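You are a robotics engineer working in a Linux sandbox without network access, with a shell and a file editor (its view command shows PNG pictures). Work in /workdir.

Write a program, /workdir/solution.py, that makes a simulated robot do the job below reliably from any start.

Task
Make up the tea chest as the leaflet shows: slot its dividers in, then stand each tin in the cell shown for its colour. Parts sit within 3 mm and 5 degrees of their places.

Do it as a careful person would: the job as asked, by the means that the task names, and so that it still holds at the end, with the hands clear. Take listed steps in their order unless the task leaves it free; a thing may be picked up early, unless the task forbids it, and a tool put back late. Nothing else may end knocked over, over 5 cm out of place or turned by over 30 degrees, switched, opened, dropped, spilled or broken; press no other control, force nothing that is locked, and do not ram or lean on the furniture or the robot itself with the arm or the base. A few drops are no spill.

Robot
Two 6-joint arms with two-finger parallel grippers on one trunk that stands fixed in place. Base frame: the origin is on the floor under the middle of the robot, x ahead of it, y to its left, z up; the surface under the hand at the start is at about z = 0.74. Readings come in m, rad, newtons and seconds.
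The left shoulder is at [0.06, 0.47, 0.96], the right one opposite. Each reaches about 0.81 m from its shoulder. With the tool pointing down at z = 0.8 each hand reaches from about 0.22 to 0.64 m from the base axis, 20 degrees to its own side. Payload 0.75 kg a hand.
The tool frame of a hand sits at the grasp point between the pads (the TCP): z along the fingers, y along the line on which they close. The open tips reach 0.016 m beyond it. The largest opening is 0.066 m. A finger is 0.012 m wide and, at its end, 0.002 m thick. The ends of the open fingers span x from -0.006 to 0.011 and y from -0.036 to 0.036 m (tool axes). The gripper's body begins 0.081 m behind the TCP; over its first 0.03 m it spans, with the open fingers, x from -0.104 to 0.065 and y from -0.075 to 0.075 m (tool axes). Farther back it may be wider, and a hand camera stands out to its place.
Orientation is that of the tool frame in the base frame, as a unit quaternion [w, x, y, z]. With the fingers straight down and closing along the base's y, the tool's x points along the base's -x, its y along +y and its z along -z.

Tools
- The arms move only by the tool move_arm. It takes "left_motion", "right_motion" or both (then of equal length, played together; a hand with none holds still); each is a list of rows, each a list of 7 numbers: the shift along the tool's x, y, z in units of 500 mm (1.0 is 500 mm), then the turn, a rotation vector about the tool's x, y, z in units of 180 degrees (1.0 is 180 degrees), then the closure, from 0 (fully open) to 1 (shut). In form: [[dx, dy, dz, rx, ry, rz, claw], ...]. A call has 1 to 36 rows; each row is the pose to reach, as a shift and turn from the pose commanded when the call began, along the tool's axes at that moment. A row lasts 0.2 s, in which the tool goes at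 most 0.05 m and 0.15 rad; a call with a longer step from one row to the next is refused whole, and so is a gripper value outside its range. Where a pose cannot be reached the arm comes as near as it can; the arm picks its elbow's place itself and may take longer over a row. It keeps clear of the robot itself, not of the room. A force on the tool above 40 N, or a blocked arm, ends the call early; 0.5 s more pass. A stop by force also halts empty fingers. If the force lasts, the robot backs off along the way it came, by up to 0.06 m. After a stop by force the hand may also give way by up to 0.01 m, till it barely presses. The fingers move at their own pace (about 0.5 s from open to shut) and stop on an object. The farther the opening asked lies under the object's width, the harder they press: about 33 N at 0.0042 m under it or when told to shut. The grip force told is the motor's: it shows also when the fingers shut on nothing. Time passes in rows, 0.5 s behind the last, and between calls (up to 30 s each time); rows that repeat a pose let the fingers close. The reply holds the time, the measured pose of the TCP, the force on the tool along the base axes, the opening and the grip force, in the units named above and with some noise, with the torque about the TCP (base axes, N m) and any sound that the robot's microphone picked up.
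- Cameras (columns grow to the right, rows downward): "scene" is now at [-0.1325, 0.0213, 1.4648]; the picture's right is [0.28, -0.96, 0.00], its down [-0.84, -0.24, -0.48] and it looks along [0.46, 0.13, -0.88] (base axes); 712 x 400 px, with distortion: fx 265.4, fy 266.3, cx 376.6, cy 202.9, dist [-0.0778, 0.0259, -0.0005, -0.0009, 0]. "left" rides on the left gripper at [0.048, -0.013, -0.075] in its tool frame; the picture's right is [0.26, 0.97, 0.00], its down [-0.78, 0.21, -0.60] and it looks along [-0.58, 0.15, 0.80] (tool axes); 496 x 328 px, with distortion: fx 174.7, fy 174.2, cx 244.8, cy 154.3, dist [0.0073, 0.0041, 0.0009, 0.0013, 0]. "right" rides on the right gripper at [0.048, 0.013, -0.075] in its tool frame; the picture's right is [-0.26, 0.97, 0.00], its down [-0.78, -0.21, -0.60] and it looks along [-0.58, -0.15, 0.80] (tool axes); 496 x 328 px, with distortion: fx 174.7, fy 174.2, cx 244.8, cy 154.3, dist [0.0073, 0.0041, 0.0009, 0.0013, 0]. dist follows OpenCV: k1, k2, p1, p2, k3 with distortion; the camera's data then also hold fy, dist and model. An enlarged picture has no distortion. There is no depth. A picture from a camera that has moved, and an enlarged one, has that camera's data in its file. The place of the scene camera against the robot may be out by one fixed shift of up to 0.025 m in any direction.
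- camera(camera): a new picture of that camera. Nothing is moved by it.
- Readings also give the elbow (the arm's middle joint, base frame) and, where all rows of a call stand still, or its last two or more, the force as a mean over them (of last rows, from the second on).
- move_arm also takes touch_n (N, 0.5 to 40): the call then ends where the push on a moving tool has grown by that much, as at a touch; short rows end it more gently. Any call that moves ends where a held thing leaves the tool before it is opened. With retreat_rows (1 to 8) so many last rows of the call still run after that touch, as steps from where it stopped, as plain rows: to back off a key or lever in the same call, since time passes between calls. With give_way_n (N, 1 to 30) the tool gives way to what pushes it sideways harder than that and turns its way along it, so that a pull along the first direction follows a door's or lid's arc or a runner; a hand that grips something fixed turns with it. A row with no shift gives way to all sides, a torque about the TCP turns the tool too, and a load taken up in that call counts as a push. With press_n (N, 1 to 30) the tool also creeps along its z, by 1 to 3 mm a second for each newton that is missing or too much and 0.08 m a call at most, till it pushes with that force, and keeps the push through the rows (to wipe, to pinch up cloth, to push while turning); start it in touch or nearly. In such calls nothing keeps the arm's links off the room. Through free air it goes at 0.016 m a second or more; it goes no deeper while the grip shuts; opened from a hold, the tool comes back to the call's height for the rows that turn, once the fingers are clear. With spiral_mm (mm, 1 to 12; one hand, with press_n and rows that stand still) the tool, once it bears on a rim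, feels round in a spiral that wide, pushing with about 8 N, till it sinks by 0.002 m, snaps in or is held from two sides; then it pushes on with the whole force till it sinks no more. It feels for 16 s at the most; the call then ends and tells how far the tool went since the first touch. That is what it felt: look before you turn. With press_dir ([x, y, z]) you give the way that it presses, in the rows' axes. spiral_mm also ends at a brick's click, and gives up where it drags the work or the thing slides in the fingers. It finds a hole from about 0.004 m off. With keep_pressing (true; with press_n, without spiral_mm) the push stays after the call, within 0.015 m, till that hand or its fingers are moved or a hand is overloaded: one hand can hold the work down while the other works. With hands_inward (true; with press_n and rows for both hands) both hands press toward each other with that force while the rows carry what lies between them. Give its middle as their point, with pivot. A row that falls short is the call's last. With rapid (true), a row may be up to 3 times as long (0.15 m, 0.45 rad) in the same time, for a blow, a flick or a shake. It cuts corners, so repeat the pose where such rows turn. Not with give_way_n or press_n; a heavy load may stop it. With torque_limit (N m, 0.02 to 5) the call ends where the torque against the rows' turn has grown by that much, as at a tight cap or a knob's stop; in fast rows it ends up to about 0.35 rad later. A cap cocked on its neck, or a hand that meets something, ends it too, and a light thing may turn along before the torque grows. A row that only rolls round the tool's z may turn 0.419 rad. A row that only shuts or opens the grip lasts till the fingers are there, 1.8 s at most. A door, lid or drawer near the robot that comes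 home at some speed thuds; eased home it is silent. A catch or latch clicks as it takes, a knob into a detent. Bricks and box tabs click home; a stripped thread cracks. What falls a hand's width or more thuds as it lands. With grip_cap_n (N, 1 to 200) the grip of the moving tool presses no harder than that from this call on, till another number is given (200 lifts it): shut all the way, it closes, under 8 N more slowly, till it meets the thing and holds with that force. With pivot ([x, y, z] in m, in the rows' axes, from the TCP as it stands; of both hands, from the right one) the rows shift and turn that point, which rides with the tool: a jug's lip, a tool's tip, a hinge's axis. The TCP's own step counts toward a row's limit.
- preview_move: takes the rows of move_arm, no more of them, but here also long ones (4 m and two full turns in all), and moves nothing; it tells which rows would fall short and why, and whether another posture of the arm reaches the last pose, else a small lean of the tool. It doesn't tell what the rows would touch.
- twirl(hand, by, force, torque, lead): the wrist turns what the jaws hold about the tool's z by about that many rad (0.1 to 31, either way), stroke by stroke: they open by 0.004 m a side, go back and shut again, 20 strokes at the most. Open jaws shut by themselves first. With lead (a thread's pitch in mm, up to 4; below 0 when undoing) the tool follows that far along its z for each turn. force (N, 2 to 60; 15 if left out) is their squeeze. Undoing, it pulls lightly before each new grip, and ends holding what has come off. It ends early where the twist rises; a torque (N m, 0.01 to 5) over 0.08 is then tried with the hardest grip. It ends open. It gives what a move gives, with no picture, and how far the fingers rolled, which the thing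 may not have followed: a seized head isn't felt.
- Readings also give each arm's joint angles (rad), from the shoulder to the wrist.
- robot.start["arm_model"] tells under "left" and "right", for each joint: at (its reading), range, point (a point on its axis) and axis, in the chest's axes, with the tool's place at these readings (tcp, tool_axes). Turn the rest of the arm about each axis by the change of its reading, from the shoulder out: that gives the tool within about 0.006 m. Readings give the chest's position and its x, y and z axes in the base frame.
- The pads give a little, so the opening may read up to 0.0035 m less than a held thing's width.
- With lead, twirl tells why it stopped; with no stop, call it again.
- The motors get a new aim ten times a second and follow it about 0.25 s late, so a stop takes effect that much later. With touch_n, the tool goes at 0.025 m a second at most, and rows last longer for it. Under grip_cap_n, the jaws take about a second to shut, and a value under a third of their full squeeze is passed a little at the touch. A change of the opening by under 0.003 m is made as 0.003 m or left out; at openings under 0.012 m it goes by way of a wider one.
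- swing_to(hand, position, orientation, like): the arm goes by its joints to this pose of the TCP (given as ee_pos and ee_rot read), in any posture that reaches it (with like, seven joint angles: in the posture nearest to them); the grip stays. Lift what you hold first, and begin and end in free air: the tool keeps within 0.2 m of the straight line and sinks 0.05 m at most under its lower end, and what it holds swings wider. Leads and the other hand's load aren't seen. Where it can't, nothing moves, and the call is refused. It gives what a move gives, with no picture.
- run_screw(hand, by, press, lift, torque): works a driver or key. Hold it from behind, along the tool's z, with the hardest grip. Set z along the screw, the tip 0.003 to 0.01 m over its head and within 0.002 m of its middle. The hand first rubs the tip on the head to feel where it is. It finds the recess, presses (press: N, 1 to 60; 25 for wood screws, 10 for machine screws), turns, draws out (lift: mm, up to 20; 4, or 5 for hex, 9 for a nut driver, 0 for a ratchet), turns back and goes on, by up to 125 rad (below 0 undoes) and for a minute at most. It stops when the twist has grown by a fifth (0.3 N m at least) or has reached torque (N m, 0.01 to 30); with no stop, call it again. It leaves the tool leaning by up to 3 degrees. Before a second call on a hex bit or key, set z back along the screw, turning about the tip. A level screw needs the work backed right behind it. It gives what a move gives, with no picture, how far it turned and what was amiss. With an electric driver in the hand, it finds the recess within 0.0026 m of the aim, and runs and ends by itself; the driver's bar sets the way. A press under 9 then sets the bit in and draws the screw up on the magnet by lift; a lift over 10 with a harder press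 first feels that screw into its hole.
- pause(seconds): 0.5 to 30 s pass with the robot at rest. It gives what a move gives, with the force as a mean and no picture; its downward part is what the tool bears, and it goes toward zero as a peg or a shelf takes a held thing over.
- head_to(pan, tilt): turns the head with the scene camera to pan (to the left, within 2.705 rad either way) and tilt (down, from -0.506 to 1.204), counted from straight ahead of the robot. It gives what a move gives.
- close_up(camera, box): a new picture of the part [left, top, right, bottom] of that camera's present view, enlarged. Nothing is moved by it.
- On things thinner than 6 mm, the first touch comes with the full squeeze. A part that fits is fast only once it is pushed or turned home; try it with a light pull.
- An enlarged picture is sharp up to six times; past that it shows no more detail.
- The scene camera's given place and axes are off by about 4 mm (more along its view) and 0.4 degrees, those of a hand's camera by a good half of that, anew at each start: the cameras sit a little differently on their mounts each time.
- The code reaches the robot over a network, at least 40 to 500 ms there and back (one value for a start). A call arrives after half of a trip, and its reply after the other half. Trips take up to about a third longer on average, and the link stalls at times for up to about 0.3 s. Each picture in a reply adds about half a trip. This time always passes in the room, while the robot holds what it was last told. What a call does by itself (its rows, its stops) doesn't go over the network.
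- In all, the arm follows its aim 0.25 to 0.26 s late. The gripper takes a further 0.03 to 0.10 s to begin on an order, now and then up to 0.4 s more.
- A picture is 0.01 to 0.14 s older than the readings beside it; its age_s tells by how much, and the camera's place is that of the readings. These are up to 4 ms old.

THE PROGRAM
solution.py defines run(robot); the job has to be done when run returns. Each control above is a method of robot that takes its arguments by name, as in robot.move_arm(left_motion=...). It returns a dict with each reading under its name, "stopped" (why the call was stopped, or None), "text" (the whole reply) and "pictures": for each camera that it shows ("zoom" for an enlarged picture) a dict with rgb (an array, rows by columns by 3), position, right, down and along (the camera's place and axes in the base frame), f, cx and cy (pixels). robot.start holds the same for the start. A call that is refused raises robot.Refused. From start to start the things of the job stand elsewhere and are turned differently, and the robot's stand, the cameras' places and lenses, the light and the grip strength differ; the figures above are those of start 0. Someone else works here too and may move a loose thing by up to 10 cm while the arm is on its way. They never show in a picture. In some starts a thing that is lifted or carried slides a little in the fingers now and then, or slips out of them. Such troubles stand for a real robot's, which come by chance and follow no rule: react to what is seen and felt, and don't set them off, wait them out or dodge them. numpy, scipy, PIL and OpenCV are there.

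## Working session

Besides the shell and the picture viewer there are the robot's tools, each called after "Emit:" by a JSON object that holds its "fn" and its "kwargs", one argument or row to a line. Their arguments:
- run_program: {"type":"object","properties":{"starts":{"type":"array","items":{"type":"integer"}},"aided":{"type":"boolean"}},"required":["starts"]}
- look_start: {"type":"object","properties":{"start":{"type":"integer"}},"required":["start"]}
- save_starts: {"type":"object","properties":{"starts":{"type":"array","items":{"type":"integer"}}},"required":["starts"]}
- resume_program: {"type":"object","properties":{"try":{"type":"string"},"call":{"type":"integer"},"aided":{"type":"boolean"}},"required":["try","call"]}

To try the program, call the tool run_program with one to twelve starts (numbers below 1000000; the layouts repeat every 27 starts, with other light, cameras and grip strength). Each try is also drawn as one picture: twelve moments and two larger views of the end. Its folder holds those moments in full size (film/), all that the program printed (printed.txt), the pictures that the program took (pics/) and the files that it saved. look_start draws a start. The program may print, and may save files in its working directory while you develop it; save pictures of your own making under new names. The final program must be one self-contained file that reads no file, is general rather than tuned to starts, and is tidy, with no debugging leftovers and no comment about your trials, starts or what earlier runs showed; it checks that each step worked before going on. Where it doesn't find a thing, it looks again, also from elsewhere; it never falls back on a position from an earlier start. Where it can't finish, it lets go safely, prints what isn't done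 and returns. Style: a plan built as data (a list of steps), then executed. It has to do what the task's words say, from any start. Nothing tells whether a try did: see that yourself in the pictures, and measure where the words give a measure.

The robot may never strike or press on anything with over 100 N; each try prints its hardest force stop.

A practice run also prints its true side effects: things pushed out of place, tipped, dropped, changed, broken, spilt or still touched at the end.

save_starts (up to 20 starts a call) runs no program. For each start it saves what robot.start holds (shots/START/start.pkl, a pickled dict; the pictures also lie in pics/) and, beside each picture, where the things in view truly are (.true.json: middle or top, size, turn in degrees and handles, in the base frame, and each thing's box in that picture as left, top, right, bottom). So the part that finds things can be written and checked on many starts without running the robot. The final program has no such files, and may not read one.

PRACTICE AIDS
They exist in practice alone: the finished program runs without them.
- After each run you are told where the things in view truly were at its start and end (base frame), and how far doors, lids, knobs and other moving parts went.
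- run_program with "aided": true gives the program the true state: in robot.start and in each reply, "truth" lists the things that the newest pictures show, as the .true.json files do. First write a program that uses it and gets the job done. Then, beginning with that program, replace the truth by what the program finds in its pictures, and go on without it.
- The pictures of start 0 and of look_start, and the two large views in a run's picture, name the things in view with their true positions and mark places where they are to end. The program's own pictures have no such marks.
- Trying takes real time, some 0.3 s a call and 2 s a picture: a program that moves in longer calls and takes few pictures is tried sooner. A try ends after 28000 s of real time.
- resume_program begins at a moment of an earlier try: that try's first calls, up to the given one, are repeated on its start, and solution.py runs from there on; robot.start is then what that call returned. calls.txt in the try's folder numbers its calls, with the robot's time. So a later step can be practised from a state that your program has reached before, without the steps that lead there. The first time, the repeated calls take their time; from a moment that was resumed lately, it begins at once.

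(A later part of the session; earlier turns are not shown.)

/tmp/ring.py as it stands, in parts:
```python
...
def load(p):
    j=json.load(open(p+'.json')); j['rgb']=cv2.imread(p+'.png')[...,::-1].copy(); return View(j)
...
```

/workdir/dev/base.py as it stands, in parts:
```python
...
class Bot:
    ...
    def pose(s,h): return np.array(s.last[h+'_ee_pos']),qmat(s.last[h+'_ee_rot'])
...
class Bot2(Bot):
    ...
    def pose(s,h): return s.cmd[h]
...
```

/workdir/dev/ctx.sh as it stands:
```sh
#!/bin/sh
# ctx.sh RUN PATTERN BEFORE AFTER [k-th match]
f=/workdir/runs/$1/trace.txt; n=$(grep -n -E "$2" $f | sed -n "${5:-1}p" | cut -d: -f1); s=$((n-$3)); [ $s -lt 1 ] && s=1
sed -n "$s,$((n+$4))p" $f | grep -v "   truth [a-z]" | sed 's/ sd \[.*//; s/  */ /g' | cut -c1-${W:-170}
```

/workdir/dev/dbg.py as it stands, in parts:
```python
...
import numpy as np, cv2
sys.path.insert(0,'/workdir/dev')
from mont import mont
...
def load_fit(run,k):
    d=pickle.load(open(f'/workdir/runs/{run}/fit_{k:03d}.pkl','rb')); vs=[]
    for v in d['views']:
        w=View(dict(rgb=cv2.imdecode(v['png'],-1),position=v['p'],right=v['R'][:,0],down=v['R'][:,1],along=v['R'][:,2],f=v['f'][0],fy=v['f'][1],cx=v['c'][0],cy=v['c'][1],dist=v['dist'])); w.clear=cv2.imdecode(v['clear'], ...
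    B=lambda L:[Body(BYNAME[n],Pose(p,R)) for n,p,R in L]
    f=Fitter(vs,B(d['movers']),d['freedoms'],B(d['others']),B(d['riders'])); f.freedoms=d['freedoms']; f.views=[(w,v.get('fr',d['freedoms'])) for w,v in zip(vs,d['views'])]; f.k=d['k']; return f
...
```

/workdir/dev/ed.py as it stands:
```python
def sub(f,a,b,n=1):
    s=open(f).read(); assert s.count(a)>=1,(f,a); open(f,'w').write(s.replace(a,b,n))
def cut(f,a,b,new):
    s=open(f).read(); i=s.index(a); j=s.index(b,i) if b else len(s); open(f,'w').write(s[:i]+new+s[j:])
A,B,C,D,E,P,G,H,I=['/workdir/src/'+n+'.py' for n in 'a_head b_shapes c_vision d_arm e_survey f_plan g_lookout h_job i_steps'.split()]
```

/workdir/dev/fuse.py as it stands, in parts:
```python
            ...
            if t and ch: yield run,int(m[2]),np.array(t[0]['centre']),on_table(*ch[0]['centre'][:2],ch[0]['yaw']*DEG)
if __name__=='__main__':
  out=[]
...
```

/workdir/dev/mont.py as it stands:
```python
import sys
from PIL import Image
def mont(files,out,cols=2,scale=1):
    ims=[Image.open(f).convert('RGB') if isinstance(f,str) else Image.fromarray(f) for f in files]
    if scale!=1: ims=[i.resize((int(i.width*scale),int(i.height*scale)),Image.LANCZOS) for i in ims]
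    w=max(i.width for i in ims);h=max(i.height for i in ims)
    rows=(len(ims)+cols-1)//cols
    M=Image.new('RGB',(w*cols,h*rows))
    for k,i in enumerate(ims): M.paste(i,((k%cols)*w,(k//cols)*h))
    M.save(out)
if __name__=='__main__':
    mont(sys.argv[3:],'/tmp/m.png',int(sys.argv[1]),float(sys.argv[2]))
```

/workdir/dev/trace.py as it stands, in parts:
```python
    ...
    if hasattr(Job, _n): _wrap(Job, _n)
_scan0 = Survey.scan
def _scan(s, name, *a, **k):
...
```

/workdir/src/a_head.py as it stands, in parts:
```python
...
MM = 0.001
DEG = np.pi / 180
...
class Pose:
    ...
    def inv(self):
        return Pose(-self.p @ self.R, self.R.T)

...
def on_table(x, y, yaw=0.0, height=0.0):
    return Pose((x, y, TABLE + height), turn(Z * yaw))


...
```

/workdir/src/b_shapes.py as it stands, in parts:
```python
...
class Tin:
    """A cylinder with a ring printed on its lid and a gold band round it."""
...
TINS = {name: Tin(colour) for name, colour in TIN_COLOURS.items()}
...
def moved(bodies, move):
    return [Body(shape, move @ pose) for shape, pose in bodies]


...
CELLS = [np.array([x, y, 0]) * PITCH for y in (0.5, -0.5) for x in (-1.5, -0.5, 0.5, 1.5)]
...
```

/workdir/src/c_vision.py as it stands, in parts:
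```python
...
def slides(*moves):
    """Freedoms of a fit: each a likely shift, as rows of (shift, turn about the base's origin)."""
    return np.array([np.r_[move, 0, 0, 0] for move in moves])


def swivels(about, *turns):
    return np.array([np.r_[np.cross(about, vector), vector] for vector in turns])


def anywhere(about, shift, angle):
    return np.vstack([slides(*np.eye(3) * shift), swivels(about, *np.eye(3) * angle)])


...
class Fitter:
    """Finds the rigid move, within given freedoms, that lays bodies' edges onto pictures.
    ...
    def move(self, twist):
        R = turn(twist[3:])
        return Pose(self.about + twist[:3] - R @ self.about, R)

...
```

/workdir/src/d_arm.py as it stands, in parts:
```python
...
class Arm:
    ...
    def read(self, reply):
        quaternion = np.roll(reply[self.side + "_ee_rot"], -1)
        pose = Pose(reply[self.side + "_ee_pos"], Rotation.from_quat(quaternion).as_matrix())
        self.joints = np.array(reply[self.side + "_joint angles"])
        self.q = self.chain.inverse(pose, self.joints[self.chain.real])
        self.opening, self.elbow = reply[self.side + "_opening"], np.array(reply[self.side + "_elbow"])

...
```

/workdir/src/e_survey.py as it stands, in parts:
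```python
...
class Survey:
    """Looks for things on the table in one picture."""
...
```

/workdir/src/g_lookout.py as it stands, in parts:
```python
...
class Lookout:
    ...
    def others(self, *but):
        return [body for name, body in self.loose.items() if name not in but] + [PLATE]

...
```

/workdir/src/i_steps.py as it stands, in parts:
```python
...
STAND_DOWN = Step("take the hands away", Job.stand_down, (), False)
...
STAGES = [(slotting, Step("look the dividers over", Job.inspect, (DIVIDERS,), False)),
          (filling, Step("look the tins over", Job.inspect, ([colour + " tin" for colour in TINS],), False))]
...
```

View /tmp/m.png

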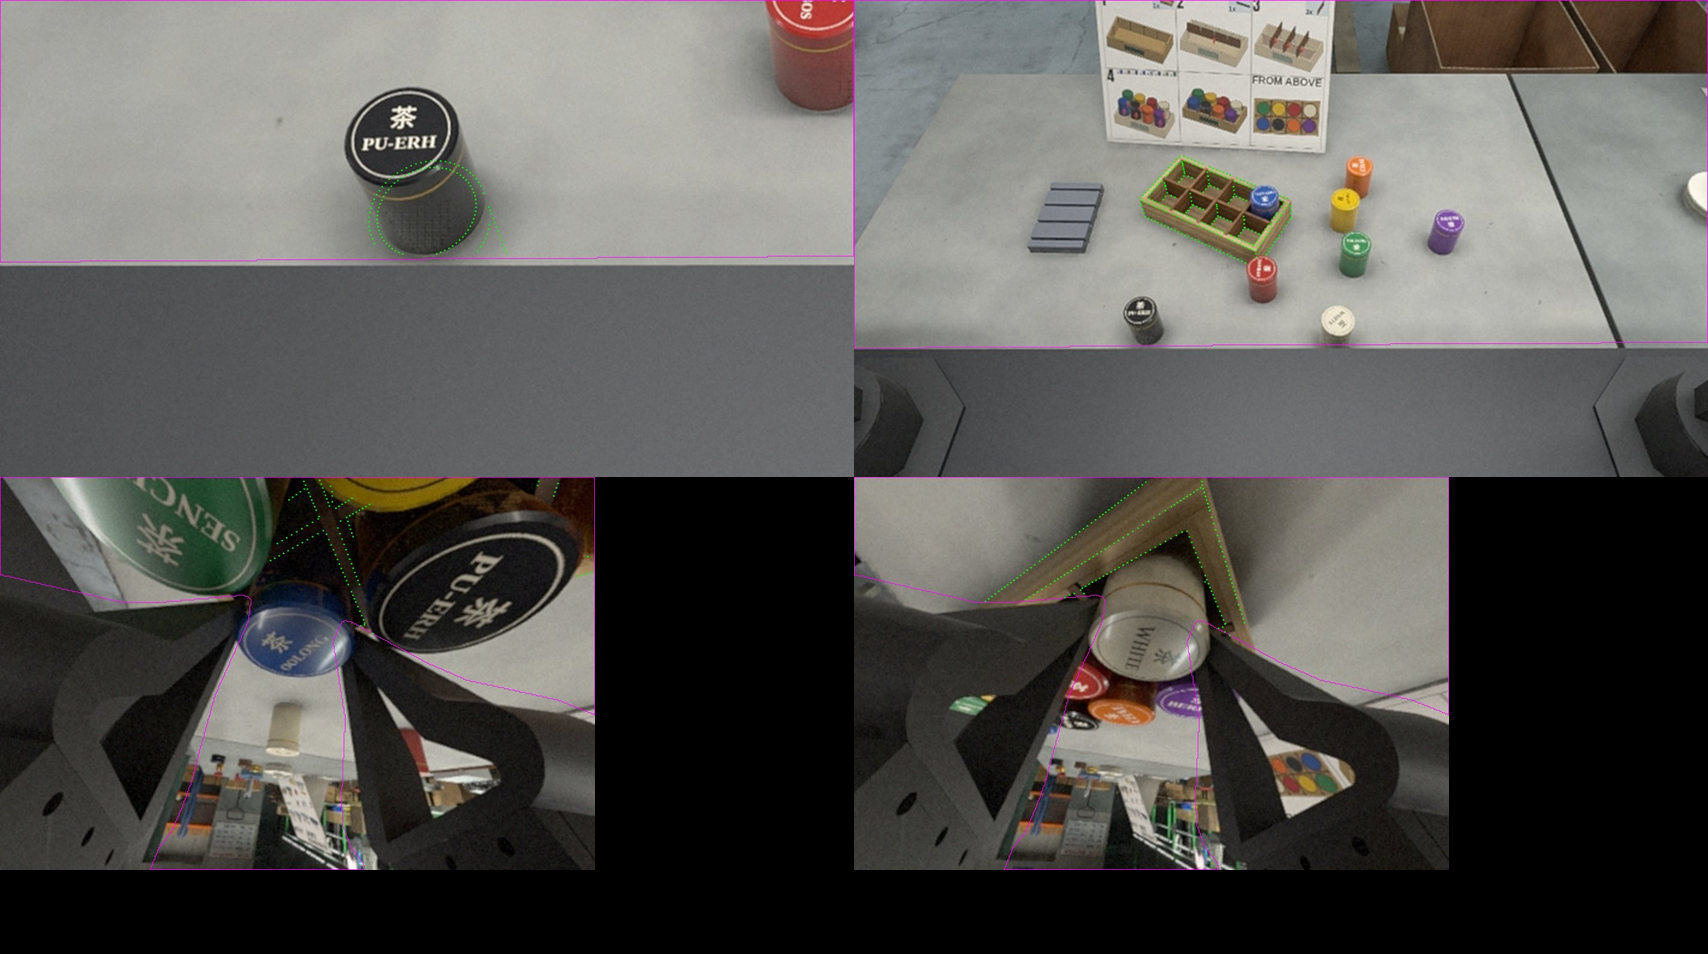

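```bash
cd /workdir && cat > dev/final.py <<'EOF'
import sys,glob,pickle,numpy as np
np.set_printoptions(precision=1,suppress=True,linewidth=200)
cells=dict(zip('green yellow red cream blue black orange purple'.split(),[np.array([x,y])*53 for y in(.5,-.5) for x in(-1.5,-.5,.5,1.5)]))
allo=[]
for f in sorted(glob.glob('/workdir/runs/%s_*/log2.pkl'%sys.argv[1])):
    log,_=pickle.load(open(f,'rb')); tr=[r['truth'] for n,k,r in log if r.get('truth') and sum('tin' in t['name'] for t in r['truth'])>=8 and any('chest' in t['name'] for t in r['truth'])]
    if not tr: continue
    tr=tr[-1]; ch=[t for t in tr if 'chest' in t['name']][0]
    P=[(cells[t['name'].split()[0]],np.array(t['centre'][:2])*1e3,t) for t in tr if 'tea tin' in t['name']]
    D=[t for t in tr if t['name'].endswith('divider')]
    a=np.radians(ch['yaw']); c=np.array(ch['centre'][:2])*1e3
    R=np.array([[np.cos(a),-np.sin(a)],[np.sin(a),np.cos(a)]])
    o=np.array([R.T@(p-c)-n for n,p,t in P]); d=np.hypot(*o.T)
    print(f.split('/')[-2],d,'z',sorted({t['centre'][2] for *_,t in P}),'div z',sorted({t['centre'][2] for t in D}),'tilt',max(t['tilt'] for t in D+[t for *_,t in P]))
    allo+=[x for x in o if np.hypot(*x)<8]
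allo=np.array(allo); print(len(allo),'mean',allo.mean(0),'rms',np.sqrt((allo**2).mean(0)),'pct',np.percentile(np.hypot(*allo.T),[50,90,99]))
EOF
python dev/final.py '02[456]'; grep -A3 "CONFIRM" runs/026_start{0,8,12}/trace.txt | grep -E "fit[0-9]+ (green|yellow|red|cream|blue|black|orange|purple)" | sed 's/.*fit[0-9]* //; s/  */ /g' | cut -c1-60 | head -30
```

```text
024_start1 [1.3 0.8 2.1 2.7 3.1 2.4 2.1 1.9] z [0.78] div z [0.767] tilt 0
024_start11 [2.5 2.2 0.8 1.7 2.6 1.2 2.9 1.8] z [0.78] div z [0.767] tilt 0
024_start3 [  1.1   1.4   1.4 323.9   1.6   2.5 457.3 381.3] z [0.773, 0.78, 0.86] div z [0.767] tilt 0
024_start7 [  0.7   1.7 267.3 473.9   1.6   2.    2.    2.6] z [0.773, 0.78, 0.86] div z [0.767] tilt 0
025_start0 [357.8 294.7 124.5 343.1 370.  240.1 308.2 354. ] z [0.773] div z [0.766, 0.767, 0.869] tilt 19
025_start10 [1.  0.6 0.9 1.9 1.3 1.8 2.7 0.7] z [0.78] div z [0.767] tilt 0
025_start12 [170.  201.9 180.3 365.5   2.    3.3 256.5 449.5] z [0.773, 0.78, 0.841] div z [0.767] tilt 1
025_start2 [2.  2.2 1.  2.7 2.3 1.  2.9 1.4] z [0.78] div z [0.767] tilt 0
025_start5 [2.2 2.8 1.4 2.1 0.2 2.8 2.  2.8] z [0.78] div z [0.767] tilt 0
025_start6 [173.1 204.4 299.1 428.1 195.8   3.5 288.3 408.7] z [0.773, 0.78, 0.845] div z [0.767] tilt 6
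025_start8 [  1.    1.7   1.7   2.7 288.1   0.5   1.7   3.2] z [0.78, 0.86] div z [0.767] tilt 0
025_start9 [1.8 3.  2.8 0.9 0.4 0.8 2.  1.9] z [0.78] div z [0.767] tilt 0
026_start0 [1.1 1.9 2.7 2.5 1.  1.6 2.4 1.8] z [0.78] div z [0.767] tilt 0
026_start12 [2.8 2.2 2.4 2.  0.4 2.  2.1 3.7] z [0.78] div z [0.767] tilt 0
026_start6 [197.1 202.9 288.1 416.7 174.7 193.7 523.1 395.8] z [0.773] div z [0.76, 0.768, 0.77] tilt 2
026_start8 [2.5 0.5 1.4 2.  1.  0.7 2.5 2.2] z [0.78] div z [0.767] tilt 0
93 mean [-0.2  0.6] rms [1.3 1.5] pct [2.  2.8 3.5]
green v1 sc 0.80 n 127 d [ 0.59 0.02 -0.36] [-0.2 -0.1 0. ]
yellow v1 sc 0.64 n 131 d [-1.28 -1.45 0.79] [ 0.1 -0.53 0. 
red v1 sc 0.67 n 112 d [-0.36 1.42 0.3 ] [-0.6 0.01 -0. ]
blue v1 sc 0.79 n 122 d [ 0.93 -0.04 1.05] [0.16 0.04 0. ]
black v1 sc 0.72 n 121 d [ 0.87 -0.26 0.34] [0.28 0.35 0. ]
cream v1 sc 0.66 n 118 d [-1.19 -0.83 0.54] [-0.01 -0.44 0. 
orange v1 sc 0.69 n 122 d [0.72 1. 0.44] [-0.57 0.28 -0. ]
purple v1 sc 0.72 n 117 d [ 0.38 -1.03 0.91] [0.48 0.12 0. ]
black v1 sc 0.66 n 117 d [-0. -0.8 0.92] [ 0.35 -0.34 0. ]
orange v1 sc 0.68 n 121 d [-1.25 0.11 0.86] [-0.24 -0.05 0. 
purple v1 sc 0.63 n 131 d [-1.6 1.29 0.74] [-0.42 -0.33 0. ]
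green v1 sc 0.62 n 125 d [0.67 0.77 1. ] [-0.55 0.47 0. ]
yellow v1 sc 0.50 n 108 d [ 0.26 -0.97 0.33] [ 0.21 -0.11 0.
blue v1 sc 0.55 n 130 d [-1.12 -0.26 0.75] [ 0.48 -0.45 -0. 
red v1 sc 0.63 n 115 d [-0.49 -0.67 0.4 ] [ 0.14 -0.43 0. ]
cream v1 sc 0.57 n 121 d [0.27 1. 0.61] [-0.52 -0.13 -0. ]
blue v1 sc 0.82 n 119 d [-0.03 -0.45 0.93] [ 0.21 0.51 -0. ]
black v1 sc 0.64 n 113 d [-0.14 0.4 -0.17] [-0.03 0.05 0. ]
orange v1 sc 0.65 n 114 d [-0.54 0.28 0.29] [ 0.23 -0.09 -0.
purple v1 sc 0.72 n 119 d [-0.91 1.32 0.63] [-0.42 -0.13 -0.
green v1 sc 0.76 n 123 d [1.59 0.55 0.48] [-0.13 0.18 0. ]
yellow v1 sc 0.56 n 113 d [-1.22 0.58 0.59] [-0.35 -0.06 0. 
red v1 sc 0.72 n 102 d [0.87 0.36 0.32] [-0.32 0.44 0. ]
cream v1 sc 0.67 n 117 d [-0.82 1.14 1.05] [-0.26 -0.24 -0. 
```

```bash
cd /workdir && cat > dev/precise.py <<'EOF'
import sys,re; sys.path.insert(0,'/workdir/dev')
from dbg import *
def raw(f,F=None):
    F=(f.freedoms if F is None else F).copy(); F[:,:3]-=np.cross(F[:,3:],f.about); return F
def measure(run):
    L=open(f'/workdir/runs/{run}/trace.txt').read(); L=L[L.rindex('INSPECT'):]
    ks=[(int(k),n) for k,n in re.findall(r'fit(\d+) (\w+) v1',L) if n in TINS]
    out={}
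    if not ks: return out
    f=load_fit(run,ks[0][0]); v=f.views[0][0]; ch=f.others[0].pose; allb=f.movers+f.others
    tins=[b for b in allb if isinstance(b.shape,Tin)]; rest=[b for b in allb if not isinstance(b.shape,Tin)]
    r=Fitter([v],rest[:1],anywhere(ch.p,MM,.2*DEG),(),rest[1:]+tins).run(); tins=moved(tins,r.move); rest=moved(rest,r.move); ch=r.move@ch
    for b in tins:
        g=Fitter([v],[b],np.vstack([slides(X*2*MM,Y*2*MM,Z*.1*MM),swivels(b.pose.p,X*.1*DEG,Y*.1*DEG)]),rest+[t for t in tins if t is not b]).run()
        c=b.pose(Tin.centre); out[[k for k in TINS if TINS[k] is b.shape][0]]=((g.move(c)-c)@ch.R*1e3)[:2]
    return out
if __name__=='__main__':
  A=[];E=[]
  cells=dict(zip('green yellow red cream blue black orange purple'.split(),CELLS))
  for r in sorted(glob.glob('/workdir/runs/%s_*'%sys.argv[1])):
    run=r.split('/')[-1]
    if 'INSPECT' not in open(r+'/trace.txt').read(): continue
    o=measure(run); print(run,' '.join('%s(%.1f %.1f)'%(k[:3],*v) for k,v in o.items())); A+=list(o.values())
    log,_=pickle.load(open(r+'/log2.pkl','rb')); tr=[x['truth'] for n,k,x in log if x.get('truth') and sum('tin' in t['name'] for t in x['truth'])>=8 and any('chest' in t['name'] for t in x['truth'])]
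    if tr and o:
        tr=tr[-1]; c=[t for t in tr if 'chest' in t['name']][0]; ch=on_table(*c['centre'][:2],c['yaw']*DEG)
        E+=[o[t['name'].split()[0]]-(ch.inv()(t['centre'])-cells[t['name'].split()[0]])[:2]*1e3 for t in tr if 'tea tin' in t['name'] and t['name'].split()[0] in o]
  A=np.array(A);E=np.array(E); print('rms',np.sqrt((A**2).mean(0)),'radii',np.sort(np.hypot(*A.T))[-12:],'med',np.median(np.hypot(*A.T))); print('vs truth',E.mean(0),E.std(0))
EOF
python dev/precise.py 026; W=140 dev/ctx.sh 026_start12 "LOWER" 0 28 8
```

```text
[605 1262s] LOWER left 
[605 1262s] OBSERVE left
[607 1262s] fit293 chest v1 sc 0.79 n 737 d [-0.09 0.18 -0.13] [-0.03 -0.02 -0.03]
[607 1262s] fit294 chest v1 sc 0.78 n 204 d [ 0.08 -0.03 -0.38] [-0.01 0.03 0.1 ]
[607 1262s] fit295 cream v2 sc 0.66 n 214 d [-0.26 0.1 -0.14] [0.23 0.39 0.05]
[607 1262s] hold: pad in part [ 5.27 0.09 48.84] lat -0.09 roll,yaw [-0.23 -0.03] lean -20.59
[607 1262s] TRUE [0.48, 0.194, 0.868] -166.0 1 mine [481.28 198.22 868.54] rel [-0.14 -1.03 0.8 ]
[608 1268s] l n6 free err [0.24 1.12 0.06] [ 0.31 0.22 -0.09] dq [-1.3 1.7 -4.8 -6.2 8.8 3. ] z 118.8 op 44.4
[609 1269s] l n3 free err [-0.22 1.36 -0.31] [ 0.38 0.16 -0.11] dq [-0.7 0.5 -1.7 -7.8 6.2 3.6] z 111.4 op 44.4
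[610 1272s] l n6 cont err [ 0.11 -0.49 0.27] [-0.27 -0.07 -0.05] dq [-0.7 -0.5 1.2 6.7 -2.4 -6.5] z 101.0 op 44.4
[610 1272s] PRESS_HOME left 
[611 1273s] l n4 cont err [-0.39 0.61 0.11] [-0.2 -0.15 -0.23] dq [ -2. -2.8 5.8 6.9 -4.1 -12.1] z 90.9 op 44.4
[612 1275s] l n4 cont err [-1.2 -0.1 -1.83] [-0.16 -0.04 -0.29] dq [ -0. 0.9 6.7 8.5 -6.8 -13. ] z 79.4 op 44.4
[613 1277s] l n3 cont err [0.04 0.14 0.3 ] [-0.14 0.15 0.24] dq [-1.3 -0.4 0. 3.4 1.3 1.3] z 72.1 op 44.4
[614 1279s] l n2 cont err [ 0.07 -0.56 1.97] [-0.08 -0.23 -0.13] dq [ 1. -4.5 1.1 -0.2 -0.5 -1.3] z 68.7 op 44.4
[614 1279s] OBSERVE left
[616 1279s] fit296 chest v1 sc 0.76 n 641 d [ 0.17 -0.15 -0.28] [-0.06 -0.02 -0.06]
[616 1279s] fit297 chest v1 sc 0.53 n 202 d [2.06 0.55 0.47] [-0.09 0.02 0.24]
[616 1279s] fit298 cream v2 sc 0.64 n 129 d [-0.5 0. 0.46] [0.15 0.06 0.04]
[616 1279s] hold: pad in part [ 5.71 0.12 48.39] lat -0.12 roll,yaw [-0.16 -0.02] lean -20.65
[616 1279s] TRUE [0.478, 0.192, 0.78] -166.0 0 mine [478.2 197.32 781.3 ] rel [-1.1 0.51 1.2 ]
[616 1279s] LET_GO left
[618 1285s] l n6 cont err [ 0.12 0.19 -0.64] [-0. -0.27 0.21] dq [ 0.8 -1.2 5.2 -0.7 -9.4 2.1] z 90.9 op 54.4
[619 1287s] l n3 free err [-0.43 -0.16 0.23] [-0.15 -0.18 -0.04] dq [ 0.3 -2.9 5.1 3.3 -5.5 -4. ] z 121.1 op 54.4
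[619 1287s] CONFIRM left cream tin
[621 1289s] fit299 chest v1 sc 0.75 n 225 d [-0.22 0.09 -0.01] [-0.11 -0.02 0.17]
[621 1289s] fit300 cream v1 sc 0.67 n 117 d [-0.82 1.14 1.05] [-0.26 -0.24 -0. ]
[622 1296s] l n25 free err [ 1.14 -0.43 -1.05] [-0.14 -0.28 -0.33] dq [ 0. 0.3 3.3 4.2 -7.1 -5.4] z 339.1 op 66.0
[623 1296s] scan bamboo 0.26 [465. 114.] 63/workdir/dev/precise.py:28: RuntimeWarning: Mean of empty slice.
  A=np.array(A);E=np.array(E); print('rms',np.sqrt((A**2).mean(0)),'radii',np.sort(np.hypot(*A.T))[-12:],'med',np.median(np.hypot(*A.T))); print('vs truth',E.mean(0),E.std(0))
numpy/_core/_methods.py:144: RuntimeWarning: invalid value encountered in scalar divide
  ret = ret.dtype.type(ret / rcount)
Traceback (most recent call last):
  File "/workdir/dev/precise.py", line 28, in <module>
    A=np.array(A);E=np.array(E); print('rms',np.sqrt((A**2).mean(0)),'radii',np.sort(np.hypot(*A.T))[-12:],'med',np.median(np.hypot(*A.T))); print('vs truth',E.mean(0),E.std(0))
                                                                                     ~~~~~~~~^^^^^^
TypeError: hypot() takes from 2 to 3 positional arguments but 0 were given
```

```bash
cd /workdir && sed -i "s/L=L\[L.rindex('INSPECT'):\]/L=L[L.rindex('scan bamboo'):]/; /if 'INSPECT' not in/d" dev/precise.py && python - <<'EOF'
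import sys; sys.path.insert(0,'/workdir/dev')
from ed import *
sub('/workdir/dev/trace.py',"_scan0 = Survey.scan","""_re = lambda st: st._replace(action=getattr(Job, st.action.__name__))
PREPARATION = [_re(st) for st in PREPARATION]; STAGES = [(a, _re(b)) for a, b in STAGES]; STAND_DOWN = _re(STAND_DOWN)
_scan0 = Survey.scan""")
EOF
python dev/precise.py 026
```

```text
026_start0 bla(1.4 -0.7) gre(0.9 -0.2) yel(-2.0 -1.6) red(-0.4 1.8) blu(0.4 -0.3) cre(-1.9 -0.9) ora(1.0 1.5) pur(-0.2 -1.7)
026_start12 bla(-0.2 0.6) blu(0.5 -1.5) ora(-0.6 -0.0) pur(-0.8 1.9) gre(2.4 0.1) yel(-0.7 0.5) red(2.2 0.3) cre(-0.7 0.8)
026_start6 
026_start8 bla(-0.2 -1.7) ora(-1.4 -0.0) pur(-1.5 0.8) gre(0.7 1.2) yel(-0.1 -1.5) blu(-1.4 -1.1) red(-0.7 -1.4) cre(0.3 1.1)
rms [1.15 1.14] radii [1.61 1.67 1.68 1.7  1.76 1.85 1.89 2.04 2.1  2.19 2.39 2.6 ] med 1.5983244741322042
vs truth [ 0.33 -0.96] [0.42 0.5 ]
```

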